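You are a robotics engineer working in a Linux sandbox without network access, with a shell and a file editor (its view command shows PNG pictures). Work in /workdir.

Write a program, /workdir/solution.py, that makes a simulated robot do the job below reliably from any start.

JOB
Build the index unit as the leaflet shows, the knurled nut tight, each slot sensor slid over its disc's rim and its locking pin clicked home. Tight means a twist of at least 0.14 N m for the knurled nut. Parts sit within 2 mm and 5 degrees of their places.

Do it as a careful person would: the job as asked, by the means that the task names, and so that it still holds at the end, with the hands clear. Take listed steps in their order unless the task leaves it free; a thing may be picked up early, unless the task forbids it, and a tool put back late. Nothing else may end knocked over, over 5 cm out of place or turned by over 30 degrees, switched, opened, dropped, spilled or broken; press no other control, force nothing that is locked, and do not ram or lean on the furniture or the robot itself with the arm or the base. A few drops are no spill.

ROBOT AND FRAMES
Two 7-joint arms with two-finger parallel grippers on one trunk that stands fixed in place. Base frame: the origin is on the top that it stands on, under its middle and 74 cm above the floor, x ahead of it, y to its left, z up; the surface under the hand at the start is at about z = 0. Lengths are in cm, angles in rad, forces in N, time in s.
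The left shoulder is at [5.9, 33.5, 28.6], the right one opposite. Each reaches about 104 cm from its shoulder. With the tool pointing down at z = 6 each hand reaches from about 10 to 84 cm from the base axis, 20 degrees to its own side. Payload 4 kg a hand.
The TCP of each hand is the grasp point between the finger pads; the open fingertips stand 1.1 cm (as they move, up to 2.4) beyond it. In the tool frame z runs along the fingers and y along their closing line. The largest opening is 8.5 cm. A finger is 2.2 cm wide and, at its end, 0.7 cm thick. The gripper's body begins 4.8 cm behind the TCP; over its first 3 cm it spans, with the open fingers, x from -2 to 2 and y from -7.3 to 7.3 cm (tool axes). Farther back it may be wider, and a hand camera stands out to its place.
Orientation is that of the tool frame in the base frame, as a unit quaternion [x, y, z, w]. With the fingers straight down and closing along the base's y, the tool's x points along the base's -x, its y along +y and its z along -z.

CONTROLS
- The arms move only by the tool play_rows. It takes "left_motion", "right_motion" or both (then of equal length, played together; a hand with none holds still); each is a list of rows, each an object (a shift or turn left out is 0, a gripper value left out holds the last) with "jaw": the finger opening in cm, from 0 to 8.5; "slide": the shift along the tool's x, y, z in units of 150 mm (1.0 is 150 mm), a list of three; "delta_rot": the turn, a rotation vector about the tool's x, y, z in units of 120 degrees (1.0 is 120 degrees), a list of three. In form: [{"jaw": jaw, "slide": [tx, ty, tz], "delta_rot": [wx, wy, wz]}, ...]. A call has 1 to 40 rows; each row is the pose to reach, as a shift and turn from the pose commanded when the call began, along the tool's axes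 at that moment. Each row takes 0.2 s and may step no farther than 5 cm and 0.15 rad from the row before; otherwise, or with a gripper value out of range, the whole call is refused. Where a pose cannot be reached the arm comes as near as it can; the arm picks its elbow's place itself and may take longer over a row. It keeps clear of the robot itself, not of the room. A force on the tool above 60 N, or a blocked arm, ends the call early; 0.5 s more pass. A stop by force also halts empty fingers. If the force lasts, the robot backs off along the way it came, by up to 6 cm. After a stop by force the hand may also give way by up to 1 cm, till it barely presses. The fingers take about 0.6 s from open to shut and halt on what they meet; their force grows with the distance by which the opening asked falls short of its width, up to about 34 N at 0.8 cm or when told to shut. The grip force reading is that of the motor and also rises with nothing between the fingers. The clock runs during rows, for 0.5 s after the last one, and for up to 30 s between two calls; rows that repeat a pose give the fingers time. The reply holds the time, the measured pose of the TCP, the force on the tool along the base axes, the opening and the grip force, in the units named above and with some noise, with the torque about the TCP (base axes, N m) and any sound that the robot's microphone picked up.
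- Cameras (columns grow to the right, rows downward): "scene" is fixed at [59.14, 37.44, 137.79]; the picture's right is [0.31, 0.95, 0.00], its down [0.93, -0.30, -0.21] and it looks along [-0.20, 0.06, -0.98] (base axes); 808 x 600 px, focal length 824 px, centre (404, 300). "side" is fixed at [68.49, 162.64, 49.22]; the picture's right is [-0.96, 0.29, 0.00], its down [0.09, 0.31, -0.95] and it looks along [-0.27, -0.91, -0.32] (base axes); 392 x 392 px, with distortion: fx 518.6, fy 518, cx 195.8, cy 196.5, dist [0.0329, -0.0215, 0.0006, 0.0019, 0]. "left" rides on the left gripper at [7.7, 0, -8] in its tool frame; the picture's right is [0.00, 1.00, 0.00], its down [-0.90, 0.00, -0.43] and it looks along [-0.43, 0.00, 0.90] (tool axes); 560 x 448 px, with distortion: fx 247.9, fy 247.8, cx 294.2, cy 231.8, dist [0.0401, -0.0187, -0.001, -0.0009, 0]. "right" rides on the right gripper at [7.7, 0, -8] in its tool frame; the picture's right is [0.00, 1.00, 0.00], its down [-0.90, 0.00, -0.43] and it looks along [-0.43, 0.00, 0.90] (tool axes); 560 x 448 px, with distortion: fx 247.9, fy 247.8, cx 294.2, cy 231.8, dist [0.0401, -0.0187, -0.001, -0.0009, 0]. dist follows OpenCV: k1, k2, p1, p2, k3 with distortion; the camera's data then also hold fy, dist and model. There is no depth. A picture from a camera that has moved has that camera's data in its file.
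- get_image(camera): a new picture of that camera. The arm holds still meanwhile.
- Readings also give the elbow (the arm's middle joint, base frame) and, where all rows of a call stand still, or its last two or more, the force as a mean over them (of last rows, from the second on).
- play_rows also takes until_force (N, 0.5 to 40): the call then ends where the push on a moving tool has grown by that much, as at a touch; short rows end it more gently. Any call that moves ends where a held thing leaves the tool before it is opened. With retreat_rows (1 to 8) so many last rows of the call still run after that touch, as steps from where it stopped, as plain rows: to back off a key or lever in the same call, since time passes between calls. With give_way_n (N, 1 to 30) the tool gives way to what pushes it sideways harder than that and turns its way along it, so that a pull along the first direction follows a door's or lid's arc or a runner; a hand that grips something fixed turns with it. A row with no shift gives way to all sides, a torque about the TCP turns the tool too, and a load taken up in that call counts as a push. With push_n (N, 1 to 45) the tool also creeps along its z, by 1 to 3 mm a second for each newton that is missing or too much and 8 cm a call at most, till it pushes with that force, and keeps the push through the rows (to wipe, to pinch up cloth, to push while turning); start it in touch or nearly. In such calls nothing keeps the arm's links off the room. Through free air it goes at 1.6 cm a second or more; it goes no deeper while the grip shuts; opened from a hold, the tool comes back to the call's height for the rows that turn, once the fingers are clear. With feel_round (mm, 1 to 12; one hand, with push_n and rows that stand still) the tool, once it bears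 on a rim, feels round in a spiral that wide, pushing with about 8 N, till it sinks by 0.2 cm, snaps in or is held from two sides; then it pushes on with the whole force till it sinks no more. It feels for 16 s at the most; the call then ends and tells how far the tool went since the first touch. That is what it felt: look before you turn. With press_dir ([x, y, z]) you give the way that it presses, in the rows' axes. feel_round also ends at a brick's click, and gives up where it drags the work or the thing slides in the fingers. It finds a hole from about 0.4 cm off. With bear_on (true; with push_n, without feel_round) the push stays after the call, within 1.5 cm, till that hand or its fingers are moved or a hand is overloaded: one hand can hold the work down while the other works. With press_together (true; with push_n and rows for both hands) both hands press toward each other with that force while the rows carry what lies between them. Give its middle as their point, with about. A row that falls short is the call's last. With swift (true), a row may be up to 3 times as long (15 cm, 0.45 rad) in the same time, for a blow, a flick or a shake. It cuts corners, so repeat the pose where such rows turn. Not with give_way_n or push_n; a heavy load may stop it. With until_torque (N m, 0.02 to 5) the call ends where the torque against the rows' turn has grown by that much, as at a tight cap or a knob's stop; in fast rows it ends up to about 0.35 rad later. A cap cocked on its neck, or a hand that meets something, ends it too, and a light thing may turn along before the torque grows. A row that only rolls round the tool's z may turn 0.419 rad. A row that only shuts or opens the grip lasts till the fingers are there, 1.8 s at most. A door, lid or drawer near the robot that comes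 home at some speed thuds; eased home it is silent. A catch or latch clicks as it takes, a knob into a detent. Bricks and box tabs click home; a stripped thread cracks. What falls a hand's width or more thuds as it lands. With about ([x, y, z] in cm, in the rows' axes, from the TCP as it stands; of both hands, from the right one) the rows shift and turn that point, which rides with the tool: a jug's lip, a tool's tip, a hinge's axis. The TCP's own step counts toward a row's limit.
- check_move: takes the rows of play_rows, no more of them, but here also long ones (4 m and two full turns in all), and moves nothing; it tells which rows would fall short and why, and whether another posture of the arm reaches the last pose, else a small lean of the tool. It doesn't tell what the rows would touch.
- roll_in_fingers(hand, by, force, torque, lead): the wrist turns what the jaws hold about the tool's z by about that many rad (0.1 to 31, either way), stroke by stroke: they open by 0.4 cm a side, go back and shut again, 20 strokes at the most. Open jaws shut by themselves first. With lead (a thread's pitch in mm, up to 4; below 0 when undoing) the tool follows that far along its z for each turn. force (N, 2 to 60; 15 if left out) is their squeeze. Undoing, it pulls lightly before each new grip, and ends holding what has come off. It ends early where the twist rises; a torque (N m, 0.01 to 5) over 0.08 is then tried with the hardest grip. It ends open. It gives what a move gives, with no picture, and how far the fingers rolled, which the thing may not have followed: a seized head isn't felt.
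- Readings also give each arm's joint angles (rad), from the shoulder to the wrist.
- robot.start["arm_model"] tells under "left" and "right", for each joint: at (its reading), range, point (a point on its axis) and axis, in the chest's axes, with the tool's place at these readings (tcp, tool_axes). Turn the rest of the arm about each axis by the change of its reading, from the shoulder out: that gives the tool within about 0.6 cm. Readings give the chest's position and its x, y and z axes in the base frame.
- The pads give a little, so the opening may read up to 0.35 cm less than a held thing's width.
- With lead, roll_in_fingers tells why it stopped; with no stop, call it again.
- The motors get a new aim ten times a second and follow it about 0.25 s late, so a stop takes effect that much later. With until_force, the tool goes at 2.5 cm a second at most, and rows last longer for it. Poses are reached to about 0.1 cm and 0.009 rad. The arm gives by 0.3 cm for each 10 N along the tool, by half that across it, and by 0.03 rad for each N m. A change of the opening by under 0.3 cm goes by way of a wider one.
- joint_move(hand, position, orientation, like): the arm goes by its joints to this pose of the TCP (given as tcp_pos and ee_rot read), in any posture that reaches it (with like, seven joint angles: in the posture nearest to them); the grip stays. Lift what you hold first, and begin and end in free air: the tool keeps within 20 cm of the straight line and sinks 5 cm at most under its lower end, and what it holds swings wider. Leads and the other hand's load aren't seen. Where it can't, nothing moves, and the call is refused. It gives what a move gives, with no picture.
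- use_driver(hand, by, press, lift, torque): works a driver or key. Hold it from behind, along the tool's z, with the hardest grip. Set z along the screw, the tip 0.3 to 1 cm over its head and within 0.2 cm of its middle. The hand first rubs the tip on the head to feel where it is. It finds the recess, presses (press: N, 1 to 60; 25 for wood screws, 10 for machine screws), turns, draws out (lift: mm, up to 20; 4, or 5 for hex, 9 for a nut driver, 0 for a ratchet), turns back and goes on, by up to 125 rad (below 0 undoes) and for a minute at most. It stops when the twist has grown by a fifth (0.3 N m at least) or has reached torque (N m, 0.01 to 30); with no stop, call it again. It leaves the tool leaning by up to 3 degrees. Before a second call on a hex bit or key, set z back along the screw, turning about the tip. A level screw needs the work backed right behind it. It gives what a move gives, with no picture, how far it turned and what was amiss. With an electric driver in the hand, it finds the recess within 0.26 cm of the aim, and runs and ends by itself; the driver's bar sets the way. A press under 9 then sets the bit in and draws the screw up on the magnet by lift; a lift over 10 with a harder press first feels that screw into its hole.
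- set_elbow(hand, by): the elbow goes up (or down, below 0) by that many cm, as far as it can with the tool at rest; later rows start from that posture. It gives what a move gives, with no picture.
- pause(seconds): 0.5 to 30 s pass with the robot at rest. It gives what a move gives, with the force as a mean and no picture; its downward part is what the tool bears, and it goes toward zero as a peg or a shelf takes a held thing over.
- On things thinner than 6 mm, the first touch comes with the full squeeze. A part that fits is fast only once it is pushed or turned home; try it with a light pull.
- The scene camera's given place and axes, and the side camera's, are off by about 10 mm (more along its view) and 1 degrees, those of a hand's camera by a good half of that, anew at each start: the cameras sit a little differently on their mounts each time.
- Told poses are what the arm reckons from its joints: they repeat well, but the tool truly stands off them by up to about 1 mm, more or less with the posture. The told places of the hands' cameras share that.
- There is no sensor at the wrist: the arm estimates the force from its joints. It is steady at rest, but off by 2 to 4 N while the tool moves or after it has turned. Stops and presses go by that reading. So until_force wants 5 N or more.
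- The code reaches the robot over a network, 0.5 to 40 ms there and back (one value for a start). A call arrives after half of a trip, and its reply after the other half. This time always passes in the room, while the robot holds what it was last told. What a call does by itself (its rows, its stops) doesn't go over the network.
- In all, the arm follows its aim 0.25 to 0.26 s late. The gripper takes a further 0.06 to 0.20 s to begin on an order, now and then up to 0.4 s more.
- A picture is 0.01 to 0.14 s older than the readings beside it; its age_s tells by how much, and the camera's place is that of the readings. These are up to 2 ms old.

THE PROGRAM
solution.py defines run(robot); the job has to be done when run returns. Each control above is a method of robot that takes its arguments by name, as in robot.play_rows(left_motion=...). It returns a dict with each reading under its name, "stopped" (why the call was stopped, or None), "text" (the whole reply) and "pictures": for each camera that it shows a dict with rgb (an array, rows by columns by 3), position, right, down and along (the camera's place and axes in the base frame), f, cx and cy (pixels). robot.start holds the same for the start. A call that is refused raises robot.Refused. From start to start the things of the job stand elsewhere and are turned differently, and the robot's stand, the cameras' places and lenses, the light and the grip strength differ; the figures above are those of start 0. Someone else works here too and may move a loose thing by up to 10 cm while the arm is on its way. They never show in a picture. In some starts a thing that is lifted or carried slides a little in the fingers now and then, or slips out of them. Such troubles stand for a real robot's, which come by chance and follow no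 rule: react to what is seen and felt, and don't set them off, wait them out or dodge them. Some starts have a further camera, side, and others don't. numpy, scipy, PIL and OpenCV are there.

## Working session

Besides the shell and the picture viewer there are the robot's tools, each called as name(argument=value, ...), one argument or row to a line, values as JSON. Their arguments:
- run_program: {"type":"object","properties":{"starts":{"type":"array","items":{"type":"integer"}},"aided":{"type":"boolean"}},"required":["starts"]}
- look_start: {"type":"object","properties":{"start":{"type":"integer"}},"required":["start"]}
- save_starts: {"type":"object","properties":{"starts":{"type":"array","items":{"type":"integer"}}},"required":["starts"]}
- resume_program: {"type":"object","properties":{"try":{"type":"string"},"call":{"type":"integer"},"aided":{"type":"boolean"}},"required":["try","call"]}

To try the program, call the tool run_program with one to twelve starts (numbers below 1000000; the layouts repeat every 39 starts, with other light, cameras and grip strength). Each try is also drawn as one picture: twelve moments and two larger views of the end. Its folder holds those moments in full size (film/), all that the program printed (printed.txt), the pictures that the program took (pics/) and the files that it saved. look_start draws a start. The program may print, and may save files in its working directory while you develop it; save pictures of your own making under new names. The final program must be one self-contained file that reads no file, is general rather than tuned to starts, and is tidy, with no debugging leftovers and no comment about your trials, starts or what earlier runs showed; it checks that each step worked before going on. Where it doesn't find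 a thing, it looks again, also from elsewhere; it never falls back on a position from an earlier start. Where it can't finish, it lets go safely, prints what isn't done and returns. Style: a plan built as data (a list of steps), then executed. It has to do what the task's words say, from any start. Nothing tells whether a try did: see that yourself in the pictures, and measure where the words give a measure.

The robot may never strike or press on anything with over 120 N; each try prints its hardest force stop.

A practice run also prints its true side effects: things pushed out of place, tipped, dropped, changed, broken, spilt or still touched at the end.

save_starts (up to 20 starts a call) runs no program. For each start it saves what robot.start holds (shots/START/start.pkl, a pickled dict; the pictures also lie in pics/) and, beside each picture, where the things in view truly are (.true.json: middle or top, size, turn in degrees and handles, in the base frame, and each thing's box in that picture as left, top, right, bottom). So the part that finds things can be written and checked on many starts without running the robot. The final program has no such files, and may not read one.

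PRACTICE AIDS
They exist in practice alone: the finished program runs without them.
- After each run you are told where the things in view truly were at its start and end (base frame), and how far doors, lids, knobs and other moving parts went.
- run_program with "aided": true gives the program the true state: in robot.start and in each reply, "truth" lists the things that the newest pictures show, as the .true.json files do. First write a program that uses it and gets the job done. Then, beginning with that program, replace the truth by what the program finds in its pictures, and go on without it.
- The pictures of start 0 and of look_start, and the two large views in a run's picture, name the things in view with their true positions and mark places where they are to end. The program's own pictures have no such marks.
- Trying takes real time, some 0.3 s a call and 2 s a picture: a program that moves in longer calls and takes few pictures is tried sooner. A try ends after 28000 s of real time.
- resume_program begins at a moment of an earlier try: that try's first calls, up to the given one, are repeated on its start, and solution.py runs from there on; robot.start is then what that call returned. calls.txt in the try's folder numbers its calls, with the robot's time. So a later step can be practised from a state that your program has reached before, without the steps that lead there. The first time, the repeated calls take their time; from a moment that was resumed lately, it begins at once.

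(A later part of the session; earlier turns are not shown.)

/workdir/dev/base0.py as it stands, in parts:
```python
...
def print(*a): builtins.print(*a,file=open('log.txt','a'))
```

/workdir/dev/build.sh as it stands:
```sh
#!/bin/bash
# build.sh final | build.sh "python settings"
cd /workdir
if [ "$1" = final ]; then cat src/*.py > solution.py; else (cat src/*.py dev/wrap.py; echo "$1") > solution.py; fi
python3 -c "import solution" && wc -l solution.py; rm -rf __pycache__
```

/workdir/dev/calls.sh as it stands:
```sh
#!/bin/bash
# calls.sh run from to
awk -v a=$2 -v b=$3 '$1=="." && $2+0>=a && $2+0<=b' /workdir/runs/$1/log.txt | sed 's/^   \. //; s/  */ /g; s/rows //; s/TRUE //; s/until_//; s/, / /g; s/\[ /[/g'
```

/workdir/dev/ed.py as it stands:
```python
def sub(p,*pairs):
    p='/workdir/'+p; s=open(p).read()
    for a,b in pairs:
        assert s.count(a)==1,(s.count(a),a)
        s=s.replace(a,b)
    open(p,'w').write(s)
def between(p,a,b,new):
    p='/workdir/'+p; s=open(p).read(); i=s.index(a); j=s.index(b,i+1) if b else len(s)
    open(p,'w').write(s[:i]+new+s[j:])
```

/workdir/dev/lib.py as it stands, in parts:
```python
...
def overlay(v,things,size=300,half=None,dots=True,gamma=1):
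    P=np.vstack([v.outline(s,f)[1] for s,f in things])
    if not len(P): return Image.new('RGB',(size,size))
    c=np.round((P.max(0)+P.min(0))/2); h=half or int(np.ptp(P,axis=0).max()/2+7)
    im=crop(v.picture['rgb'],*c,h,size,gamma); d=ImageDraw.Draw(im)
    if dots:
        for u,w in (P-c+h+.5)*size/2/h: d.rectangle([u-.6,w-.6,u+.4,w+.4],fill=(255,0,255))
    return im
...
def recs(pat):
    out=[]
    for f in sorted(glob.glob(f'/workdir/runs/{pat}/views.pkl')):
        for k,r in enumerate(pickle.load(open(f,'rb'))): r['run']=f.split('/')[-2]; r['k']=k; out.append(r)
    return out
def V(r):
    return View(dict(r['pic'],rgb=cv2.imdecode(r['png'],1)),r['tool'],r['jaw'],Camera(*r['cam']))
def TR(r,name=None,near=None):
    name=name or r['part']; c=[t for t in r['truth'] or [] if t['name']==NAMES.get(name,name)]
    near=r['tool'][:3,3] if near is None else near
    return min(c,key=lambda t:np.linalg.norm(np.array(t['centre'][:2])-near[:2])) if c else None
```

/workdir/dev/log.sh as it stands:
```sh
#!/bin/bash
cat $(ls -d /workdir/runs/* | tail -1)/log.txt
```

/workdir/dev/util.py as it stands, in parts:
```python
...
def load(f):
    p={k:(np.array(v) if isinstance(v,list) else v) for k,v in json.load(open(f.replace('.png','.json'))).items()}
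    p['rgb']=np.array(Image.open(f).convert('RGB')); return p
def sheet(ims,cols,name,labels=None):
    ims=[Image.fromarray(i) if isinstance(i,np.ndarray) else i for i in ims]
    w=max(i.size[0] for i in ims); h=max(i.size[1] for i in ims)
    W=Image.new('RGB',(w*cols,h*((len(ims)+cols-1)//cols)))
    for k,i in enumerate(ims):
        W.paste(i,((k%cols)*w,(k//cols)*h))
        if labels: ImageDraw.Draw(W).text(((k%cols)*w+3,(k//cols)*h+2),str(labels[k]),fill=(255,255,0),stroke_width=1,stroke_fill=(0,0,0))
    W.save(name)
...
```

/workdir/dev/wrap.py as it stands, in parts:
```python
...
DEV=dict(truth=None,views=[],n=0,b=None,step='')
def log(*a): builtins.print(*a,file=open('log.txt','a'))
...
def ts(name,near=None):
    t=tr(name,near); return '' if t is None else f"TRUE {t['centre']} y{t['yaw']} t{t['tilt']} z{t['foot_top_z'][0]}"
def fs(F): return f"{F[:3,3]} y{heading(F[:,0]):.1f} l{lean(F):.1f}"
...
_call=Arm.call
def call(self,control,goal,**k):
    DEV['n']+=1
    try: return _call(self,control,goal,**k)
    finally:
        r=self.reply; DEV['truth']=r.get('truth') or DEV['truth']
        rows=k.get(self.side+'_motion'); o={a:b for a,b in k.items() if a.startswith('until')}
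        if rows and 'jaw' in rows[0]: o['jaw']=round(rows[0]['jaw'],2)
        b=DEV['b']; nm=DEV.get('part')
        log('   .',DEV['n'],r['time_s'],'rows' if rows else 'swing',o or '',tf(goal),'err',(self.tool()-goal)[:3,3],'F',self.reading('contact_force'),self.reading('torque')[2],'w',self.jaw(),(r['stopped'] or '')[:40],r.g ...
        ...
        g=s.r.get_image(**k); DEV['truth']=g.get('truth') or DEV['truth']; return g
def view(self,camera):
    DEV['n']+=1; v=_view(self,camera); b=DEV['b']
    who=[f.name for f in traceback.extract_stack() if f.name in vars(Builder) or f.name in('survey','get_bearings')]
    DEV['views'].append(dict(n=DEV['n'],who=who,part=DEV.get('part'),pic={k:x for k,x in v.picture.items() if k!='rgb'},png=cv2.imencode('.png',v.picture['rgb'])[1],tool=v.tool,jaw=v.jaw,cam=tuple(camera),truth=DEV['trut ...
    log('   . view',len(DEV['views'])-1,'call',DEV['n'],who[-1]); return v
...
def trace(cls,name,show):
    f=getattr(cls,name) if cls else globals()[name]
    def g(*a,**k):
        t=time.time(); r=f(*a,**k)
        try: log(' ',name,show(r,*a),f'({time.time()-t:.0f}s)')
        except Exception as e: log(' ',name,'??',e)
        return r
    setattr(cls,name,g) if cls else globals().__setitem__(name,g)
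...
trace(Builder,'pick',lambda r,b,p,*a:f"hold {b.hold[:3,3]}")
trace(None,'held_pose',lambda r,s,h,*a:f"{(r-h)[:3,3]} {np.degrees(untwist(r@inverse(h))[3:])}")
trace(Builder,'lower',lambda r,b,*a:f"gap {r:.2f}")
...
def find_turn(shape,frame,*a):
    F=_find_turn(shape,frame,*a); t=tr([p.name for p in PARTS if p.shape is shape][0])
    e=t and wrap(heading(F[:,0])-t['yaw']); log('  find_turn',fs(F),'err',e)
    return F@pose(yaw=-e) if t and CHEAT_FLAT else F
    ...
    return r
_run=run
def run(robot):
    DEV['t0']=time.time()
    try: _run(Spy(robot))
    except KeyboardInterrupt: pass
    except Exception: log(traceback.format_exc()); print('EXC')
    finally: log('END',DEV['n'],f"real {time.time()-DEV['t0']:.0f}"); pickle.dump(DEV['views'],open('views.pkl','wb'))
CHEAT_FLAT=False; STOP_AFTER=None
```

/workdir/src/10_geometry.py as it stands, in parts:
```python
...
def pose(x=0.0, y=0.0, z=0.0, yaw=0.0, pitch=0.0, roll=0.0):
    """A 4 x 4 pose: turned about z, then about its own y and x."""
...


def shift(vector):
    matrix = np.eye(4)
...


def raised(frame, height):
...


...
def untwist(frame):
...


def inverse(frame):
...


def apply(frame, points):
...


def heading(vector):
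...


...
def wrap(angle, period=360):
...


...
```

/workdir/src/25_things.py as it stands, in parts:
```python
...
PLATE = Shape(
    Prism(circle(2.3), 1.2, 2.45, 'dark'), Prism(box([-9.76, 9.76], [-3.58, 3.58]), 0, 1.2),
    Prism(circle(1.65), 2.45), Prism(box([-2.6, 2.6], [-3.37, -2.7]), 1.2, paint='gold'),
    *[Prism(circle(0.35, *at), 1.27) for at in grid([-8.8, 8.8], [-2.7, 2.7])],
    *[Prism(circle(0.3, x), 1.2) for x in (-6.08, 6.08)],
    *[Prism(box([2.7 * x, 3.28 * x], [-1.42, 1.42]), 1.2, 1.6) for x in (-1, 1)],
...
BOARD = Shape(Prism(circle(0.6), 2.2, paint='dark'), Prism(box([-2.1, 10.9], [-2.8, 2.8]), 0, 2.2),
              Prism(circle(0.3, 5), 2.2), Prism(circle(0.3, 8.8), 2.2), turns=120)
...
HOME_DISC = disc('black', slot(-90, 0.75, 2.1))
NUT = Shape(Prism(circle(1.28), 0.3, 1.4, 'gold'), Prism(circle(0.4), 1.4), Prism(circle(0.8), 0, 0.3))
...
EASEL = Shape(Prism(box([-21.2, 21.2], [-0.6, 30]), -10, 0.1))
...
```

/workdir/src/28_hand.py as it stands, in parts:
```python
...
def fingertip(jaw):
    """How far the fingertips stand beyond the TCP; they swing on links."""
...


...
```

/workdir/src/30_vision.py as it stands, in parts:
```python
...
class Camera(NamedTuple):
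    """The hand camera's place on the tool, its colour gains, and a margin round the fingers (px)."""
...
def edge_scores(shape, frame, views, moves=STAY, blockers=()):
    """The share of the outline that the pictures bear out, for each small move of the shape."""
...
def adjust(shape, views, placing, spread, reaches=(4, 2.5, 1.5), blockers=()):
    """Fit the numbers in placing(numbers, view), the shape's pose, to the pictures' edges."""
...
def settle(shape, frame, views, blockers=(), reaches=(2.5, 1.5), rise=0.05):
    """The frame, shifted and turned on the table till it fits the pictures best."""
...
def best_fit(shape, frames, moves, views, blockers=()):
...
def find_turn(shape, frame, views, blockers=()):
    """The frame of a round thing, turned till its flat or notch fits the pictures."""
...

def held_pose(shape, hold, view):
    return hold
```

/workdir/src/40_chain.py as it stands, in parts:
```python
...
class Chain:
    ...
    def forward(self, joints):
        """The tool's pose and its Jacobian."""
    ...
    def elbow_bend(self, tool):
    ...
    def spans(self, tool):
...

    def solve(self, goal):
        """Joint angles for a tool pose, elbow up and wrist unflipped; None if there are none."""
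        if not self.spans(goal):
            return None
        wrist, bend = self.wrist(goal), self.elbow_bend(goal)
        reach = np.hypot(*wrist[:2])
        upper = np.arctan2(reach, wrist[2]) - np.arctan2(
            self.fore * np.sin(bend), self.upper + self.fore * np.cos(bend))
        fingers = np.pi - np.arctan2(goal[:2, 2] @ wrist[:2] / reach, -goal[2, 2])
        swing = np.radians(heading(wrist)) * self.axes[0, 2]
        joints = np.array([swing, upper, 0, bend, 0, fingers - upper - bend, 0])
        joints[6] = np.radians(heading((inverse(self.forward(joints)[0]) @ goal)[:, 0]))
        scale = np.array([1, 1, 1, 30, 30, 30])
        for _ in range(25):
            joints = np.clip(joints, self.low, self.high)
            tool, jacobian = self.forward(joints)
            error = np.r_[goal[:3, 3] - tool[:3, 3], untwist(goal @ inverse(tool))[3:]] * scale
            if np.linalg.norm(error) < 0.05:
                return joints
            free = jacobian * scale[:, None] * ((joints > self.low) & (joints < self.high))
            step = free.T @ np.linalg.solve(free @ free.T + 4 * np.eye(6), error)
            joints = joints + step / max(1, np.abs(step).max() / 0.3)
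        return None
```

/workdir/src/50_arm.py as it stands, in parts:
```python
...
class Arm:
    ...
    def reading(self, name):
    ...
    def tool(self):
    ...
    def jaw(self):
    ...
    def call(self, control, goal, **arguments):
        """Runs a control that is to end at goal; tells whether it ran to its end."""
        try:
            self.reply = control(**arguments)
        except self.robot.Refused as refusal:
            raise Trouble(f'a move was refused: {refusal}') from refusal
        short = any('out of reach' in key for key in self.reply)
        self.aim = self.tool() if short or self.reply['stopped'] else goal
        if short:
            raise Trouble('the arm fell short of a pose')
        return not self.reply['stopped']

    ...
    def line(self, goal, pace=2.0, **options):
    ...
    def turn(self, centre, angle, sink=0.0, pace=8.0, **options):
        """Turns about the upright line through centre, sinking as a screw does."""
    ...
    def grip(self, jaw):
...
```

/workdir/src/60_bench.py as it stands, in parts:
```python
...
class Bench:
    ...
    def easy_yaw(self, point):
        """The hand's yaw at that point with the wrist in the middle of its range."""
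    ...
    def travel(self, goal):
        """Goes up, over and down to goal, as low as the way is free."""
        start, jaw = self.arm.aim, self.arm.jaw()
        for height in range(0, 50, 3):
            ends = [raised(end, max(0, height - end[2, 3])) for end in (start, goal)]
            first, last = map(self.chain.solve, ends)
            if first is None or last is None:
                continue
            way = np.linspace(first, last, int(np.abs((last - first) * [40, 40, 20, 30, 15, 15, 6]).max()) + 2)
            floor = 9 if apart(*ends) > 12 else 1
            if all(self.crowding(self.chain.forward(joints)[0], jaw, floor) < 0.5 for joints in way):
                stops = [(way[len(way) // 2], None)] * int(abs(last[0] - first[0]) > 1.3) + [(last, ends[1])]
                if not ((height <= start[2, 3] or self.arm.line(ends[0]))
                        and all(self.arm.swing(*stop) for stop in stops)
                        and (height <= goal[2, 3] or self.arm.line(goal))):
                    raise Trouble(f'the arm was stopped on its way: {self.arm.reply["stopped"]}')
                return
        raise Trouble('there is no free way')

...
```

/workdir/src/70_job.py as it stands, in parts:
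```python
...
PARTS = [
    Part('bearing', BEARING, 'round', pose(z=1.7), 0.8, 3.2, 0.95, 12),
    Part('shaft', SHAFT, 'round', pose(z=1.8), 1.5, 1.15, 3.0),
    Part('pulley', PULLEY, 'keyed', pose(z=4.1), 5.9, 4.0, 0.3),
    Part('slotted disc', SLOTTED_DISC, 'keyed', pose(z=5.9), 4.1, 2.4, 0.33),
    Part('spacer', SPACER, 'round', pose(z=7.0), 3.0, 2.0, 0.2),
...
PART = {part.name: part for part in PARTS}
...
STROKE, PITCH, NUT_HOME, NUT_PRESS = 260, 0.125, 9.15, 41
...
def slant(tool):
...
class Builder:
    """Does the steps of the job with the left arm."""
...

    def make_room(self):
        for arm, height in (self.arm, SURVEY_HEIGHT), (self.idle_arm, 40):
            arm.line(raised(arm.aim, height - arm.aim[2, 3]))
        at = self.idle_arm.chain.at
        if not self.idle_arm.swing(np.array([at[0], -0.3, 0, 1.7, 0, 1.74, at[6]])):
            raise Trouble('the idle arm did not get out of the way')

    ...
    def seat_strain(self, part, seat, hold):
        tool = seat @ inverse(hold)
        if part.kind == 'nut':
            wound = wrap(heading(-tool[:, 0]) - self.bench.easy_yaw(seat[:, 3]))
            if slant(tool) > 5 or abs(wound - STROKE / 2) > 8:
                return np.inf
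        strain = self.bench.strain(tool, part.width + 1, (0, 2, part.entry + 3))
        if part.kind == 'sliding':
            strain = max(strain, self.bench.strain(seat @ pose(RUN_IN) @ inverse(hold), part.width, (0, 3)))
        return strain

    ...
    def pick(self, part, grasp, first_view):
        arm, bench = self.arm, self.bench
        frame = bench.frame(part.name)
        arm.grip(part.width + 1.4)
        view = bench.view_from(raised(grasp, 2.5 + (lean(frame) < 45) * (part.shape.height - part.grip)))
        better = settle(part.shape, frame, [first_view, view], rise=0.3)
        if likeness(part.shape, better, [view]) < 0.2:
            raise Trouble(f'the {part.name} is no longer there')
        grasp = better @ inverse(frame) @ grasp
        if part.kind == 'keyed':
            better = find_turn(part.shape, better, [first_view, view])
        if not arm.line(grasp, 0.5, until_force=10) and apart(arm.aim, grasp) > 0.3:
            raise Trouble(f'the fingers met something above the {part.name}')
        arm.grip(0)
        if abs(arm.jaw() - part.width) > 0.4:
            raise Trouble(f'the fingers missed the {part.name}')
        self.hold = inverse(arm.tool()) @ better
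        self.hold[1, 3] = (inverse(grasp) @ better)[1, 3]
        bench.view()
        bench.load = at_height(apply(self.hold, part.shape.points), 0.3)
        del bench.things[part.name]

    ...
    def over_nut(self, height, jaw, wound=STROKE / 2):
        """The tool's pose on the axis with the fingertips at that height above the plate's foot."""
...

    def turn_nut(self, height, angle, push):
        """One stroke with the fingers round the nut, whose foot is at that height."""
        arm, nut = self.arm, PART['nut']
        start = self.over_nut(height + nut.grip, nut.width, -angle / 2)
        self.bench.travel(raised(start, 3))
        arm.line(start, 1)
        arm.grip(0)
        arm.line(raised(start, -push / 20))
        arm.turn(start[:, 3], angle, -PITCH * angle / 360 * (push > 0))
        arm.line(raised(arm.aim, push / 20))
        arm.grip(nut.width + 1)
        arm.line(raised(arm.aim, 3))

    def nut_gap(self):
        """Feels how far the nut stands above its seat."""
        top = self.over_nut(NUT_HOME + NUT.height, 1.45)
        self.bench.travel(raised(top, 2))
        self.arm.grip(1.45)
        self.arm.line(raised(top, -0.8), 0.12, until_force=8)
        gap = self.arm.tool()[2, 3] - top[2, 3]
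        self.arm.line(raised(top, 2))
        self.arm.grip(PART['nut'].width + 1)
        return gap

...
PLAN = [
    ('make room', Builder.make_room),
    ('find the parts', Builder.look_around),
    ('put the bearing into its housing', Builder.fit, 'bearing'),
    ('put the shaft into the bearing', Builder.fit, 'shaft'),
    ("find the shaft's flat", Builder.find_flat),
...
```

resume_program(
  try="031_start25",
  call=193,
  aided=true,
)

```text
start 25: the program ran to its end; ended at 384 s after 10 calls; force stops 0; side effects: none; picture: runs/032_start25/film.png
truly, at the start (base frame, cm): ball bearing middle [48.2, 57.3, 0.8], turned 12.0 degrees; index shaft middle [30.8, 30.8, 4.1], turned 108.0 degrees; timing pulley middle [22.9, 46.3, 0.9], turned -156.0 degrees; slotted disc middle [56.3, 50.1, 0.6], turned -100.0 degrees; spacer ring middle [30.3, 48.7, 0.5], turned -89.0 degrees; home disc middle [34.9, 58.7, 0.6], turned -112.0 degrees; short slot sensor middle [30.9, 40.8, 2.8], turned -177.0 degrees; tall slot sensor middle [38.7, 45.9, 3.9], turned -79.0 degrees; knurled nut middle [42.9, 54.0, 0.7], turned -67.0 degrees; locking pin middle [39.7, 28.7, 1.8], turned -80.0 degrees; locking pin middle [16.1, 25.2, 1.8], turned 36.0 degrees; index unit leaflet middle [57.1, 22.2, 13.3], turned -130.0 degrees; shaft board middle [32.2, 22.3, 1.1], turned -135.0 degrees
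truly, at the end (base frame, cm): ball bearing middle [43.1, 40.3, 2.5], turned -3.0 degrees; index shaft middle [43.2, 40.3, 5.9], turned 119.0 degrees; timing pulley middle [43.2, 40.3, 5.0], turned 119.0 degrees; slotted disc middle [43.2, 40.3, 6.5], turned 119.0 degrees; spacer ring middle [43.2, 40.3, 7.5], turned -107.0 degrees; home disc middle [43.2, 40.4, 8.6], turned 119.0 degrees; short slot sensor middle [30.9, 40.8, 2.8], turned -177.0 degrees; tall slot sensor middle [38.7, 45.9, 3.9], turned -79.0 degrees; knurled nut middle [43.2, 40.3, 10.5], turned 138.0 degrees; locking pin middle [39.7, 28.7, 1.8], turned -80.0 degrees; locking pin middle [16.1, 25.2, 1.8], turned 36.0 degrees; index unit leaflet middle [57.1, 22.2, 13.3], turned -130.0 degrees; shaft board middle [32.2, 22.3, 1.1], turned -135.0 degrees
True
[-1.01  0.73 -1.29  1.93  0.8   1.12  1.58] [-0.2   0.35  0.    1.96  0.    0.83  2.38] [-0.2   0.37  0.    1.97 -0.    0.8  -2.26]
[43.11 40.39 16.06] 0
[40.36 39.04 13.21] 8
[39.39 38.74 12.26] 10
[40.4  39.17 12.85] 7
[43.07 40.3  15.02] 0
65 354.9 [-0.47  0.38 -0.36  1.94  0.18  0.85  1.06] [19.61, 40.51, 67.71] [ 0.03 -0.03  0.07]
65 356.3 [ 0.26  0.39  0.61  1.96 -0.28  0.88  0.4 ] [22.0, 29.52, 67.41] [ 0.02 -0.08  0.03]
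65 357.9 [ 0.47  0.47  0.94  1.97 -0.48  0.94 -0.51] [23.72, 24.81, 65.89] [ 0.02  0.03 -0.01]
65 359.5 [ 0.65  0.63  1.29  1.98 -0.7   1.08 -1.41] [26.61, 18.43, 62.29] [ 0.02  0.03 -0.05]
-130 363.4 [ 0.28  0.4   0.64  1.96 -0.3   0.89  0.42] [22.1, 29.01, 67.29] [-0.01 -0.01  0.  ]
-130 367.5 [-0.13  0.35  0.1   1.96 -0.04  0.83  2.43] [20.2, 35.29, 68.08] [-0.02  0.04 -0.02]
260 371.8 [ 0.72  0.89  1.61  1.99 -0.93  1.34 -1.15] [31.6, 12.1, 54.61] [-0.   -0.    0.01]
-260 379.4 [ 0.14  0.36  0.44  1.97 -0.2   0.84  2.59] [21.09, 31.49, 67.81] [ 0.05  0.01 -0.03]
260 383.7 [ 0.71  1.04  1.75  1.98 -1.01  1.5  -1.05] [34.49, 10.21, 49.5] [ 0.06 -0.01 -0.05]
```

```bash
cd /workdir
cd dev && cat > t9.py <<'E'
from lib import *
def fit(part,hold,v,spread):
    c=apply(hold,[0,0,part.grip+.5])
    def placing(n,view=None): return v.tool@shift(c+n[:3])@pose(pitch=n[3])@shift(-c)@hold@pose(yaw=n[4])
    n=adjust(part.shape,[v],placing,spread,(4,2.5,1.5)); return n,edge_scores(part.shape,placing(n),[v])[0]
np.set_printoptions(precision=2)
for r in recs(sys.argv[1]):
    if r['hold'] is not None:
        v=V(r); p=PART[r['part']]
        a,s=fit(p,r['hold'],v,[.3,.1,.3,3,4]); b,s2=fit(p,r['hold'],v,[.001,.1,.3,.001,4])
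        print(r['run'][-2:],p.name[:6].ljust(6),r['who'][-1][:4],a,f'{s:.2f}',b[[1,2,4]],f'{s2:.2f}')
E
python3 t9.py '031*'
```

```text
20 bearin pick [ 0.04  0.02 -0.07 -0.37  0.01] 0.69 [ 0.02 -0.01 -0.03] 0.70
20 bearin carr [ 0.07  0.01 -0.1   0.01  0.5 ] 0.74 [ 0.02 -0.    0.13] 0.75
20 shaft  pick [ 0.13 -0.02 -0.1   0.61  0.09] 0.22 [-0.01  0.12 -0.16] 0.28
20 shaft  carr [ 0.02 -0.01  0.1   0.8  -0.31] 0.24 [-0.01  0.12  0.04] 0.27
20 pulley pick [ 0.03 -0.03  0.   -0.33 -0.4 ] 0.81 [-0.02  0.04 -0.4 ] 0.80
20 pulley carr [-0.   -0.02  0.02 -0.92  0.01] 0.83 [-0.02  0.02 -0.17] 0.82
20 slotte pick [ 0.03  0.02 -0.09  0.69 -0.38] 0.58 [ 0.02 -0.05 -0.43] 0.57
20 slotte carr [ 0.08  0.02 -0.16  0.45 -0.37] 0.60 [ 0.03 -0.06 -0.07] 0.58
20 spacer pick [ 0.03  0.01 -0.02 -0.46  0.27] 0.53 [0.01 0.01 0.24] 0.53
20 spacer carr [ 0.01  0.02  0.01 -2.1   0.16] 0.55 [ 0.03 -0.    0.12] 0.55
20 home d pick [-0.    0.01 -0.04  0.55 -0.84] 0.56 [ 0.01 -0.04 -0.76] 0.56
20 home d carr [ 0.02  0.01 -0.12  1.25  0.13] 0.60 [ 0.   -0.02 -1.58] 0.59
20 nut    pick [-0.    0.01  0.05 -0.58  0.12] 0.64 [0.01 0.05 0.21] 0.65
20 nut    carr [-0.02  0.02  0.07 -0.42 -0.26] 0.65 [ 0.01  0.04 -0.1 ] 0.65
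25 bearin pick [ 0.03  0.   -0.07 -0.06 -0.2 ] 0.70 [-0.   -0.03 -0.5 ] 0.70
25 bearin carr [ 0.02  0.   -0.06 -0.16  0.26] 0.80 [-0.   -0.02  0.06] 0.80
25 shaft  pick [-0.05  0.    0.03 -0.57 -0.38] 0.37 [-0.   -0.04 -0.36] 0.35
25 shaft  carr [-0.1  -0.    0.06  0.09 -0.43] 0.23 [-0.01 -0.04 -0.41] 0.20
25 pulley pick [-0.04  0.   -0.    0.09 -0.43] 0.84 [ 0.   -0.05 -0.11] 0.85
25 pulley carr [-0.08  0.01  0.03 -0.37  0.21] 0.91 [ 0.01 -0.07  0.24] 0.89
25 slotte pick [ 0.01  0.01 -0.03  0.78 -0.39] 0.59 [ 0.01 -0.01 -0.28] 0.59
25 slotte carr [ 0.09  0.01 -0.16 -1.99  0.43] 0.60 [ 0.01 -0.05  0.95] 0.59
25 spacer pick [ 0.02  0.   -0.06 -1.07  0.19] 0.62 [ 0.01 -0.04  0.14] 0.60
25 spacer carr [ 0.04  0.01 -0.08 -1.45  0.24] 0.65 [ 0.01 -0.04  0.21] 0.65
25 home d pick [ 0.01 -0.03 -0.06  0.77 -1.11] 0.58 [-0.03 -0.03 -1.18] 0.58
25 home d carr [ 0.05 -0.02 -0.16 -0.25 -1.42] 0.69 [-0.02 -0.02 -0.81] 0.72
25 nut    pick [-0.05  0.02  0.05 -0.38 -0.13] 0.71 [ 0.03 -0.02 -0.15] 0.70
25 nut    carr [-0.03  0.02  0.04 -1.2  -0.02] 0.65 [ 0.02 -0.   -0.05] 0.63
```

```bash
cd /workdir && python3 - <<'E'
exec(open('dev/ed.py').read())
between('src/40_chain.py','    def solve','        scale = np','''    def posture(self, goal):
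        """Rough joint angles for a tool pose, elbow up and wrist unflipped."""
        wrist, bend = self.wrist(goal), self.elbow_bend(goal)
        reach = np.hypot(*wrist[:2])
        upper = np.arctan2(reach, wrist[2]) - np.arctan2(
            self.fore * np.sin(bend), self.upper + self.fore * np.cos(bend))
        fingers = np.pi - np.arctan2(goal[:2, 2] @ wrist[:2] / reach, -goal[2, 2])
        swing = np.radians(heading(wrist)) * self.axes[0, 2]
        joints = np.array([swing, upper, 0, bend, 0, fingers - upper - bend, 0])
        joints[6] = np.radians(heading((inverse(self.forward(joints)[0]) @ goal)[:, 0]))
        return joints

    def solve(self, goal, near=None):
        """Joint angles for a tool pose, near the given ones or else elbow up; None if there are none."""
        if not self.spans(goal):
            return None
        joints = self.posture(goal) if near is None else near
''')
sub('src/50_arm.py',('''    def call(self''','''    def joints(self):
        return np.array(self.reading('joint angles'))

    def call(self'''),('''    def view(self''','''    def lift_elbow(self):
        self.call(self.robot.set_elbow, self.aim, hand=self.side, by=30)

    def view(self'''))
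sub('src/60_bench.py',("first, last = map(self.chain.solve, ends)","first, last = self.chain.solve(ends[0], self.arm.joints()), self.chain.solve(ends[1])"),
("int(abs(last[0] - first[0]) > 1.3)","int(np.abs(last - first)[:6].max() > 1.2)"))
between('src/30_vision.py','def held_pose',None,'''def held_pose(shape, hold, view):
    """The pose of a held thing in the tool's frame, after it may have slid or swung in the fingers."""
    pads = pose(z=fingertip(view.jaw) - 0.6)
    slides = np.outer(np.arange(-0.9, 0.3, 0.03), [0, 0, 1])
    hold = inverse(view.tool) @ best_fit(shape, [view.tool @ hold], slides, [view])

    def placing(numbers, _=None):
        x, z, swing = numbers
        return raised(view.tool @ pads @ pose(x, pitch=swing) @ inverse(pads) @ hold, z)

    return inverse(view.tool) @ placing(adjust(shape, [view], placing, [0.01, 0.3, 1], (3, 1.5)))
''')
between('src/70_job.py','    def turn_nut','    def nut_gap','''    def hover(self, tool, jaw):
        """Brings the open hand to just above that pose on the axis; on the axis it only rolls."""
        arm = self.arm
        if np.hypot(*(arm.aim - tool)[:2, 3]) < 0.7 and slant(arm.aim) < 3:
            arm.line(raised(arm.aim, tool[2, 3] + 2.5 - arm.aim[2, 3]))
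            arm.turn(arm.aim[:, 3], self.wound(tool) - self.wound(arm.aim), pace=20)
            arm.lift_elbow()
        else:
            self.bench.travel(raised(tool, 4))
        arm.line(raised(tool, 2.5), jaw=jaw)

    def turn_nut(self, height, angle, push):
        """One stroke with the fingers round the nut, whose foot is at that height."""
        arm, nut = self.arm, PART['nut']
        start = self.over_nut(height + nut.grip, nut.width, -angle / 2)
        self.hover(start, 6)
        arm.line(start, 1, until_force=10)
        arm.grip(0)
        if abs(arm.jaw() - nut.width) < 0.4:
            arm.line(raised(start, -push / 20))
            arm.turn(start[:, 3], angle, -PITCH * angle / 360 * (push > 0))
            arm.line(raised(arm.aim, push / 20))
        arm.grip(6)
        arm.line(raised(arm.aim, 2.5))

''')
sub('src/70_job.py',('''        self.bench.travel(raised(top, 2))
        self.arm.grip(1.45)
''','''        self.hover(top, 1.45)
'''),('''        self.arm.grip(PART['nut'].width + 1)
        return gap''','''        return gap'''),('''        self.bench.travel(raised(top, 2))
        arm.grip(1.45)
''','''        self.hover(top, 1.45)
'''),('''            wound = wrap(heading(-tool[:, 0]) - self.bench.easy_yaw(seat[:, 3]))
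            if slant(tool) > 5 or abs(wound - STROKE / 2) > 8:''','''            if slant(tool) > 5 or abs(self.wound(tool) - STROKE / 2) > 8:'''),
('''    def make_room''','''    def wound(self, tool):
        """How far the wrist is wound from the middle of its range."""
        return wrap(heading(-tool[:, 0]) - self.bench.easy_yaw(tool[:, 3]))

    def make_room'''),("        bench.view()\n        bench.load","        bench.load"))
sub('dev/wrap.py',("trace(None,'held_pose',lambda r,s,h,*a:f\"{(r-h)[:3,3]} {np.degrees(untwist(r@inverse(h))[3:])}\")","trace(None,'held_pose',lambda r,s,h,v:f\"{(r-h)[:3,3]} {np.degrees(untwist(r@inverse(h))[4]):.1f} was {fs(v.tool@h)} \"+ts(DEV['part'],v.tool[:3,3]))"),
("fs(F),'err',e)","'err',e and round(e,1))"))
E
dev/build.sh "ATTEMPTS=2"
```

```text
1302 solution.py
```

run_program(
  starts=[25,20],
  aided=true,
)

```text
start 25: the program ran to its end; ended at 365 s after 192 calls; force stops 0; side effects: none; picture: runs/033_start25/film.png
truly, at the start (base frame, cm): ball bearing middle [48.2, 57.3, 0.8], turned 12.0 degrees; index shaft middle [30.8, 30.8, 4.1], turned 108.0 degrees; timing pulley middle [22.9, 46.3, 0.9], turned -156.0 degrees; slotted disc middle [56.3, 50.1, 0.6], turned -100.0 degrees; spacer ring middle [30.3, 48.7, 0.5], turned -89.0 degrees; home disc middle [34.9, 58.7, 0.6], turned -112.0 degrees; short slot sensor middle [30.9, 40.8, 2.8], turned -177.0 degrees; tall slot sensor middle [38.7, 45.9, 3.9], turned -79.0 degrees; knurled nut middle [42.9, 54.0, 0.7], turned -67.0 degrees; locking pin middle [39.7, 28.7, 1.8], turned -80.0 degrees; locking pin middle [16.1, 25.2, 1.8], turned 36.0 degrees; index unit leaflet middle [57.1, 22.2, 13.3], turned -130.0 degrees;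 shaft board middle [32.2, 22.3, 1.1], turned -135.0 degrees
truly, at the end (base frame, cm): ball bearing middle [43.1, 40.3, 2.5], turned -4.0 degrees; index shaft middle [43.1, 40.3, 5.9], turned 118.0 degrees; timing pulley middle [43.1, 40.3, 5.0], turned 117.0 degrees; slotted disc middle [43.1, 40.3, 6.5], turned 117.0 degrees; spacer ring middle [43.1, 40.3, 7.5], turned -121.0 degrees; home disc middle [43.1, 40.3, 8.6], turned 117.0 degrees; short slot sensor middle [30.9, 40.8, 2.8], turned -177.0 degrees; tall slot sensor middle [38.7, 45.9, 3.9], turned -79.0 degrees; knurled nut middle [43.1, 40.3, 10.5], turned 138.0 degrees; locking pin middle [39.7, 28.7, 1.8], turned -80.0 degrees; locking pin middle [16.1, 25.2, 1.8], turned 36.0 degrees; index unit leaflet middle [57.1, 22.2, 13.3], turned -130.0 degrees; shaft board middle [32.2, 22.3, 1.1], turned -135.0 degrees
Stopped, since the arm fell short of a pose. Not done: run the nut down; tighten the nut; turn the notch toward the stripe; slide the short sensor in; slide the tall sensor in; pin the short sensor; pin the tall sensor

start 20: the program ran to its end; ended at 355 s after 196 calls; force stops 0; side effects: none; picture: runs/033_start20/film.png
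truly, at the start (base frame, cm): ball bearing middle [52.0, 73.5, 0.8], turned 21.0 degrees; index shaft middle [50.2, 36.4, 4.1], turned -170.0 degrees; timing pulley middle [42.3, 56.8, 0.9], turned -104.0 degrees; slotted disc middle [38.7, 63.5, 0.6], turned -40.0 degrees; spacer ring middle [64.3, 53.6, 0.5], turned -15.0 degrees; home disc middle [56.8, 63.9, 0.6], turned -75.0 degrees; short slot sensor middle [21.9, 44.1, 2.8], turned 3.0 degrees; tall slot sensor middle [34.7, 35.2, 3.9], turned 63.0 degrees; knurled nut middle [43.0, 68.6, 0.7], turned 167.0 degrees; locking pin middle [60.7, 49.3, 1.8], turned 61.0 degrees; locking pin middle [57.7, 46.1, 1.8], turned 21.0 degrees; shaft board middle [39.2, 29.3, 1.1], turned -135.0 degrees
truly, at the end (base frame, cm): ball bearing middle [50.2, 47.4, 2.5], turned 6.0 degrees; index shaft middle [50.2, 47.4, 5.9], turned -157.0 degrees; timing pulley middle [50.2, 47.4, 5.0], turned -156.0 degrees; slotted disc middle [50.2, 47.4, 6.5], turned -158.0 degrees; spacer ring middle [50.2, 47.4, 7.5], turned -3.0 degrees; home disc middle [50.3, 47.4, 8.6], turned -157.0 degrees; short slot sensor middle [21.9, 44.1, 2.8], turned 3.0 degrees; tall slot sensor middle [34.7, 35.2, 3.9], turned 63.0 degrees; knurled nut middle [50.2, 47.4, 10.5], turned 29.0 degrees; locking pin middle [60.7, 49.3, 1.8], turned 61.0 degrees; locking pin middle [57.7, 46.1, 1.8], turned 21.0 degrees; shaft board middle [39.2, 29.3, 1.1], turned -135.0 degrees; index unit leaflet middle [68.5, 29.1, 13.3], turned -123.0 degrees
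Stopped, since the arm fell short of a pose. Not done: run the nut down; tighten the nut; turn the notch toward the stripe; slide the short sensor in; slide the tall sensor in; pin the short sensor; pin the tall sensor
```

```bash
cd /workdir; for r in runs/033*; do echo $r; grep 'TROUBLE' $r/log.txt | cut -c1-160; grep -v '^   \.' $r/log.txt | grep -v 'locate\|sightings\|pick hold' | sed -n '/STEP run_nut/,$p'; done
```

```text
runs/033_start20
  TROUBLE the arm fell short of a pose
  TROUBLE the arm fell short of a pose
STEP run_nut_down call 190 real 466
  TROUBLE the arm fell short of a pose
STEP run_nut_down call 193 real 473
  TROUBLE the arm fell short of a pose
END 196 real 475
runs/033_start25
  TROUBLE the arm fell short of a pose
  TROUBLE the arm fell short of a pose
STEP run_nut_down call 186 real 495
  TROUBLE the arm fell short of a pose
STEP run_nut_down call 189 real 503
  TROUBLE the arm fell short of a pose
END 192 real 505
```

```bash
cd /workdir && dev/calls.sh 033_start25 186 190 | cut -c1-100; python3 - <<'E'
exec(open('dev/ed.py').read())
sub('dev/wrap.py',("_run=run\n","""_run=run
_init=Builder.__init__
def init(self,robot):
    _init(self,robot)
    if RESUME:
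        name,n,first=RESUME; r=[r for r in pickle.load(open(f'/workdir/runs/{name}/views.pkl','rb')) if r['n']<=n][-1]
        self.bench.camera=Camera(*r['cam']); self.flat=r['flat']; DEV['n']=n
        sh={'plate':PLATE,'leaflet':EASEL,'board':BOARD,**{p.name:p.shape for p in PARTS}}
        self.bench.things.update({k:(sh[k],F) for k,F in r['things'].items() if k in sh})
        del PLAN[:[first in p[0] for p in PLAN].index(True)]
Builder.__init__=init
"""),("CHEAT_FLAT=False;","RESUME=None; CHEAT_FLAT=False;"),("        b=DEV['b']; nm","        if any('out of reach' in x for x in r): log('  SHORT',[(x,r[x]) for x in r if 'out of reach' in x],self.joints())\n        b=DEV['b']; nm"))
sub('src/50_arm.py',("short = any('out of reach' in key for key in self.reply)","short = any('out of reach' in key for key in self.reply) and 'by' not in arguments"))
E
dev/build.sh "ATTEMPTS=2;RESUME=('033_start25',186,'run the nut')"
```

```text
187 355.6 [43.09 40.34 15.52] y56 t0 err [-0.04 -0.02 -0.04] F [0.9 0.1 0.1] 0.19 w 3.56 [43.1 40.3 
188 359.4 [43.09 40.34 15.52] y-39 t0 err [0.03 -0.03 -0.03] F [-0.9 0.1 0.1] -0.03 w 3.56 [43.1 40.
189 362.1 swing [43.09 40.34 15.52] y-39 t0 err [-0.02 -0.01 -0.03] F [0.9 -0.6 -1.6] 0.05 w 3.56 [4
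190 362.9 [43.07 40.33 15.52] y-39 t-0 err [-0.04 -0.01 -0.05] F [0.5 -0.6 -1.5] 0.04 w 3.56 [43.1 4
1313 solution.py
```

resume_program(
  try="033_start25",
  call=186,
  aided=true,
)

```text
start 25: the program ran to its end; ended at 765 s after 240 calls; force stops 0; side effects: none; picture: runs/034_start25/film.png
truly, at the start (base frame, cm): ball bearing middle [48.2, 57.3, 0.8], turned 12.0 degrees; index shaft middle [30.8, 30.8, 4.1], turned 108.0 degrees; timing pulley middle [22.9, 46.3, 0.9], turned -156.0 degrees; slotted disc middle [56.3, 50.1, 0.6], turned -100.0 degrees; spacer ring middle [30.3, 48.7, 0.5], turned -89.0 degrees; home disc middle [34.9, 58.7, 0.6], turned -112.0 degrees; short slot sensor middle [30.9, 40.8, 2.8], turned -177.0 degrees; tall slot sensor middle [38.7, 45.9, 3.9], turned -79.0 degrees; knurled nut middle [42.9, 54.0, 0.7], turned -67.0 degrees; locking pin middle [39.7, 28.7, 1.8], turned -80.0 degrees; locking pin middle [16.1, 25.2, 1.8], turned 36.0 degrees; index unit leaflet middle [57.1, 22.2, 13.3], turned -130.0 degrees; shaft board middle [32.2, 22.3, 1.1], turned -135.0 degrees
truly, at the end (base frame, cm): ball bearing middle [43.1, 40.3, 2.5], turned -20.0 degrees; index shaft middle [43.2, 40.3, 5.9], turned 82.0 degrees; timing pulley middle [43.2, 40.3, 5.0], turned 80.0 degrees; slotted disc middle [43.2, 40.3, 6.5], turned 80.0 degrees; spacer ring middle [43.2, 40.3, 7.5], turned -158.0 degrees; home disc middle [43.2, 40.3, 8.6], turned 82.0 degrees; short slot sensor middle [30.9, 40.8, 2.8], turned -177.0 degrees; tall slot sensor middle [38.7, 45.9, 3.9], turned -79.0 degrees; knurled nut middle [43.2, 40.3, 9.9], turned 0.0 degrees; locking pin middle [39.7, 28.7, 1.8],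 turned -80.0 degrees; locking pin middle [16.1, 25.2, 1.8], turned 36.0 degrees; index unit leaflet middle [57.1, 22.2, 13.3], turned -130.0 degrees; shaft board middle [32.2, 22.3, 1.1], turned -135.0 degrees
Stopped, since the notch does not face the stripe. Not done: turn the notch toward the stripe; slide the short sensor in; slide the tall sensor in; pin the short sensor; pin the tall sensor
```

```bash
cd /workdir; dev/log.sh | grep -v '^   \.' | grep -v 'locate\|sightings\|pick hold' | awk '!/SHORT/ || n++<2' | cut -c1-260
```

```text
STEP run_nut_down call 186 real 0
  SHORT [('left hand out of reach, approached as far as the arm can', 'row 1')] [ 0.24  0.4   0.59  1.98 -0.29  0.86 -1.96]
  nut_gap 0.61 TRUE [43.1, 40.3, 10.5] y138.0 t0 z9.8 rel 20.0 index 118.0 (13s)
  SHORT [('left hand out of reach, approached as far as the arm can', 'row 1')] [ 0.03  0.37  0.3   1.98 -0.15  0.81 -2.1 ]
  nut_gap -0.06 TRUE [43.1, 40.3, 9.9] y-130.0 t0 z9.2 rel 302.0 index -72.0 (17s)
  nut_gap -0.05 TRUE [43.1, 40.3, 9.9] y-24.0 t0 z9.2 rel 303.0 index 33.0 (16s)
STEP tighten_nut call 314 real 432
STEP aim_notch call 330 real 475
  TROUBLE the notch does not face the stripe
STEP aim_notch call 379 real 620
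  TROUBLE the notch does not face the stripe
END 426 real 745
```

```bash
cd /workdir && dev/calls.sh 034_start25 317 356 | sed 's/\[43\.[0-9]* 40\.[0-9]* /[/'; dev/log.sh | grep SHORT | cut -c75- | head -12
```

```text
317 600.2 swing [15.52] y-39 t0 err [-0.05 0.05 -0.03] F [1.4 -0.1 0.9] 0.04 w 1.4 [43.1 40.3 9.9] y-24.0 t0 z9.2 rel 303.0 index 33.0
318 600.9 {'jaw': 1.45} [15.52] y-39 t0 err [-0.05 0.05 -0.03] F [1.4 0.0 0.8] 0.05 w 1.4 [43.1 40.3 9.9] y-24.0 t0 z9.2 rel 303.0 index 33.0
319 601.8 [13.32] y-39 t0 err [-0.1 0.03 0.01] F [1.1 0.4 0.7] 0.07 w 1.4 [43.1 40.3 9.9] y-24.0 t0 z9.2 rel 303.0 index 33.0
320 603.5 [12.02] y-39 t0 err [-0.03 0.05 0.95] F [-4.1 -0.2 20.2] 0.09 w 1.43 [43.2 40.3 9.9] y-24.0 t0 z9.2 rel 303.0 index 33.0
321 604.9 [11.16] y-39 t0 err [0.07 0.06 1.81] F [-7.5 0.2 39.1] -0.01 w 1.51 [43.3 40.3 9.9] y-24.0 t1 z9.1 rel 303.0 index 33.0
322 605.6 [11.06] y-39 t0 err [0.15 0.09 1.9 ] F [-7.2 -0.2 41.1] -0.04 w 1.51 [43.2 40.3 9.9] y-24.0 t1 z9.1 rel 303.0 index 33.0
323 606.5 {'torque': 0.15} [11.06] y-89 t0 err [0.14 0.17 1.91] F [-0.2 -1.1 2.8] 0.1 w 1.4 stopped in row 3 (left hand): the torque [43.2 40.3 9.9] y-30.0 t0 z9.2 rel 296.0 index 34.0
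324 608.8 [42.93 40.2 11.06] y-89 t0 err [0.25 -0.05 1.9 ] F [-6.8 -2.5 44.9] 0.44 w 1.51 [9.8] y-62.0 t0 z9.1 rel 286.0 index 12.0
325 609.5 [42.82 40.34 11.18] y-89 t0 err [0.33 -0.18 1.78] F [-4.8 -3.9 40.8] 0.34 w 1.51 [9.8] y-63.0 t0 z9.1 rel 285.0 index 12.0
326 612.7 [42.69 40.33 11.18] y-139 t0 err [0.3 -0.13 1.77] F [-4.4 -2.2 41.5] 0.42 w 1.51 [9.8] y-112.0 t1 z9.1 rel 284.0 index -36.0
327 613.4 [42.75 40.47 11.18] y-139 t0 err [0.26 -0.21 1.78] F [-4.1 -3.9 41.3] 0.33 w 1.51 [9.9] y-113.0 t1 z9.1 rel 283.0 index -36.0
328 616.5 [42.75 40.53 11.18] y-189 t0 err [0.32 -0.2 1.76] F [-6.6 -2.1 44.1] 0.51 w 1.57 [9.8] y-153.0 t1 z9.1 rel 278.0 index -71.0
329 618.5 [15.02] y-189 t0 err [-0.25 -0. -2.07] F [3.3 0.2 3.6] 0.32 w 1.4 stopped in row 8 (left hand): the held t [43.1 40.4 9.9] y-154.0 t0 z9.2 rel 278.0 index -72.0
330 619.4 {'jaw': 3.6} [42.82 40.29 12.95] y-189 t-0 err [-0.02 -0.01 -0.01] F [3.3 0.2 2.4] 0.35 w 3.59 [9.9] y-154.0 t0 z9.2 rel 278.0 index -72.0
331 620.4 [42.82 40.29 15. ] y-189 t-0 err [0.03 -0.01 0.1 ] F [1.5 2.1 2.2] 0.31 w 3.59 [9.9] y-154.0 t0 z9.2 rel 278.0 index -72.0
332 622.5 swing [36.9 39.46 15. ] y-169 t0 err [0.01 0.02 0. ] F [1.3 0.6 1.5] 0.3 w 3.59 [9.9] y-154.0 t0 z9.2 rel 278.0 index -72.0
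333 623.2 [36.9 39.46 14.06] y-169 t0 err [-0.03 -0.03 -0.06] F [2.0 0.1 2.5] 0.37 w 3.59 [9.9] y-154.0 t0 z9.2 rel 278.0 index -72.0
335 626.3 swing [15.92] y-211 t0 err [0.03 -0. -0.01] F [0.9 1.2 1.3] 0.25 w 3.59 [43.1 40.4 9.9] y-154.0 t0 z9.2 rel 278.0 index -72.0
336 627.6 {'jaw': 6.0} [14.42] y-211 t0 err [-0.01 -0.04 -0. ] F [1.1 1.0 2.2] 0.26 w 5.99 [43.1 40.4 9.9] y-154.0 t0 z9.2 rel 278.0 index -72.0
337 629.1 {'force': 10} [11.92] y-211 t0 err [-0.06 -0. -0.07] F [-0.8 0.0 0.5] 0.04 w 5.99 [43.1 40.4 9.9] y-154.0 t0 z9.2 rel 278.0 index -72.0
338 630.2 {'jaw': 0.0} [11.92] y-211 t0 err [-0.02 0.01 0.02] F [0.2 0.6 0.3] -0.01 w 2.57 [43.1 40.3 9.9] y-154.0 t0 z9.1 rel 278.0 index -72.0
339 630.9 [11.92] y-211 t0 err [-0.02 0.01 0.02] F [0.3 0.7 0.4] -0.01 w 2.57 [43.1 40.3 9.9] y-154.0 t0 z9.1 rel 278.0 index -72.0
340 633.6 [11.92] y-127 t0 err [0.01 -0.02 0.02] F [-0.1 -0.3 1.1] 0.04 w 2.57 [43.1 40.3 9.9] y-70.0 t0 z9.1 rel 278.0 index 12.0
341 634.3 [11.92] y-127 t0 err [0.02 -0.03 0.02] F [-0.2 1.0 1.1] 0.01 w 2.57 [43.1 40.3 9.9] y-70.0 t0 z9.1 rel 278.0 index 12.0
342 635.4 {'jaw': 6.0} [11.92] y-127 t0 err [0.02 -0.03 0.01] F [-0.4 1.0 1.3] -0.05 w 5.97 [43.1 40.3 9.9] y-70.0 t0 z9.2 rel 278.0 index 12.0
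343 636.4 [14.42] y-127 t0 err [0.03 -0.03 0.04] F [1.9 1.3 -0.8] 0.02 w 5.97 [43.1 40.3 9.9] y-70.0 t0 z9.2 rel 278.0 index 12.0
344 638.6 swing [36.9 39.46 14.06] y-169 t0 err [-0.02 0.05 -0.04] F [0.2 0.9 -0.6] 0.05 w 5.97 [9.9] y-70.0 t0 z9.2 rel 278.0 index 12.0
346 643.0 swing [15.92] y-104 t0 err [0.02 -0.01 -0.05] F [0.4 0.7 -0.9] -0.08 w 5.97 [43.1 40.3 9.9] y-70.0 t0 z9.2 rel 278.0 index 12.0
347 643.7 {'jaw': 6.0} [14.42] y-104 t0 err [0.03 -0.01 -0.01] F [-1.2 -0.4 -0.4] 0.05 w 5.97 [43.1 40.3 9.9] y-70.0 t0 z9.2 rel 278.0 index 12.0
348 645.2 {'force': 10} [11.92] y-104 t0 err [-0.02 0.01 -0.03] F [2.0 -0.3 -0.8] -0.06 w 5.97 [43.1 40.3 9.9] y-70.0 t0 z9.2 rel 278.0 index 12.0
349 646.3 {'jaw': 0.0} [11.92] y-104 t0 err [-0.02 0.01 -0.02] F [1.9 -0.7 -0.3] -0.12 w 2.57 [43.1 40.3 9.9] y-70.0 t0 z9.2 rel 278.0 index 12.0
350 647.1 [11.92] y-104 t0 err [-0.02 0.01 -0.02] F [1.8 -0.6 -0.3] -0.14 w 2.57 [43.1 40.3 9.9] y-70.0 t0 z9.2 rel 278.0 index 12.0
351 651.0 [11.92] y-234 t0 err [0.05 -0. -0.01] F [2.0 0.7 1.1] -0.04 w 2.57 [43.2 40.3 9.9] y160.0 t0 z9.2 rel 278.0 index -118.0
352 651.7 [11.92] y-234 t0 err [0.04 -0. -0. ] F [2.2 0.5 0.9] -0.05 w 2.57 [43.2 40.3 9.9] y160.0 t0 z9.1 rel 278.0 index -118.0
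353 652.6 {'jaw': 6.0} [11.92] y-234 t0 err [0.04 -0. -0.01] F [2.0 0.5 1.0] -0.02 w 6.08 [43.2 40.3 9.9] y160.0 t0 z9.2 rel 278.0 index -118.0
354 653.5 [14.42] y-234 t0 err [-0.02 -0.04 0.02] F [0.8 0.8 -0.7] 0.0 w 6.08 [43.2 40.3 9.9] y160.0 t0 z9.2 rel 278.0 index -118.0
355 656.4 swing [36.9 39.46 14.06] y-169 t0 err [0.01 -0.01 -0.05] F [1.0 0.6 -0.8] -0.04 w 6.08 [9.9] y160.0 t0 z9.2 rel 278.0 index -118.0
 1')] [ 0.24  0.4   0.59  1.98 -0.29  0.86 -1.96]
 1')] [ 0.03  0.37  0.3   1.98 -0.15  0.81 -2.1 ]
 1')] [ 0.29  0.41  0.65  1.99 -0.33  0.84 -1.92]
 1')] [ 0.22  0.4   0.56  1.99 -0.29  0.83 -1.96]
 1')] [ 0.07  0.38  0.35  1.99 -0.17  0.8  -2.08]
 1')] [ 0.27  0.41  0.63  1.99 -0.32  0.83 -1.93]
 1')] [ 0.2   0.4   0.52  1.99 -0.26  0.81 -1.99]
 1')] [ 0.17  0.4   0.48  1.99 -0.24  0.81 -2.02]
 1')] [ 0.27  0.42  0.62  2.   -0.33  0.82 -1.93]
 1')] [ 0.17  0.38  0.48  1.98 -0.23  0.84 -2.03]
 1')] [ 0.16  0.39  0.47  2.   -0.25  0.8  -2.  ]
 1')] [-0.01  0.36  0.25  1.98 -0.12  0.82 -2.14]
```

```bash
cd /workdir/dev && cat > v1.py <<'E'
from lib import *
ims=[]
for r in recs('034*')[:8]:
    t=TR(r,'home disc'); v=V(r); sh=HOME_DISC
    F=r['things']['plate']@pose(z=8,yaw=t['yaw']+135); bl=[(NUT,r['things']['plate']@pose(z=9.15))]
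    G=settle(sh,r['things']['plate']@pose(z=8),[v],bl,rise=.3); G=find_turn(sh,G,[v],bl)
    print(t['yaw'],round(wrap(heading(G[:,0])-t['yaw']),1),(G-F)[:3,3])
    ims.append(overlay(v,[(sh,F)],220,dots=len(ims)==0,gamma=.9))
sheet(ims[:4],4,'/tmp/a.png')
E
python3 v1.py
```

```text
-72.0 -0.4 [ 0.001  0.054 -0.102]
12.0 16.8 [-0.011 -0.022 -0.088]
-118.0 0.5 [-0.005 -0.034 -0.103]
67.0 16.7 [ 0.01   0.003 -0.092]
-83.0 -0.4 [-0.007  0.01  -0.074]
-17.0 -16.2 [-0.001  0.016 -0.091]
52.0 -2.8 [ 0.009  0.003 -0.086]
-105.0 -0.3 [ 0.007 -0.023 -0.112]
```

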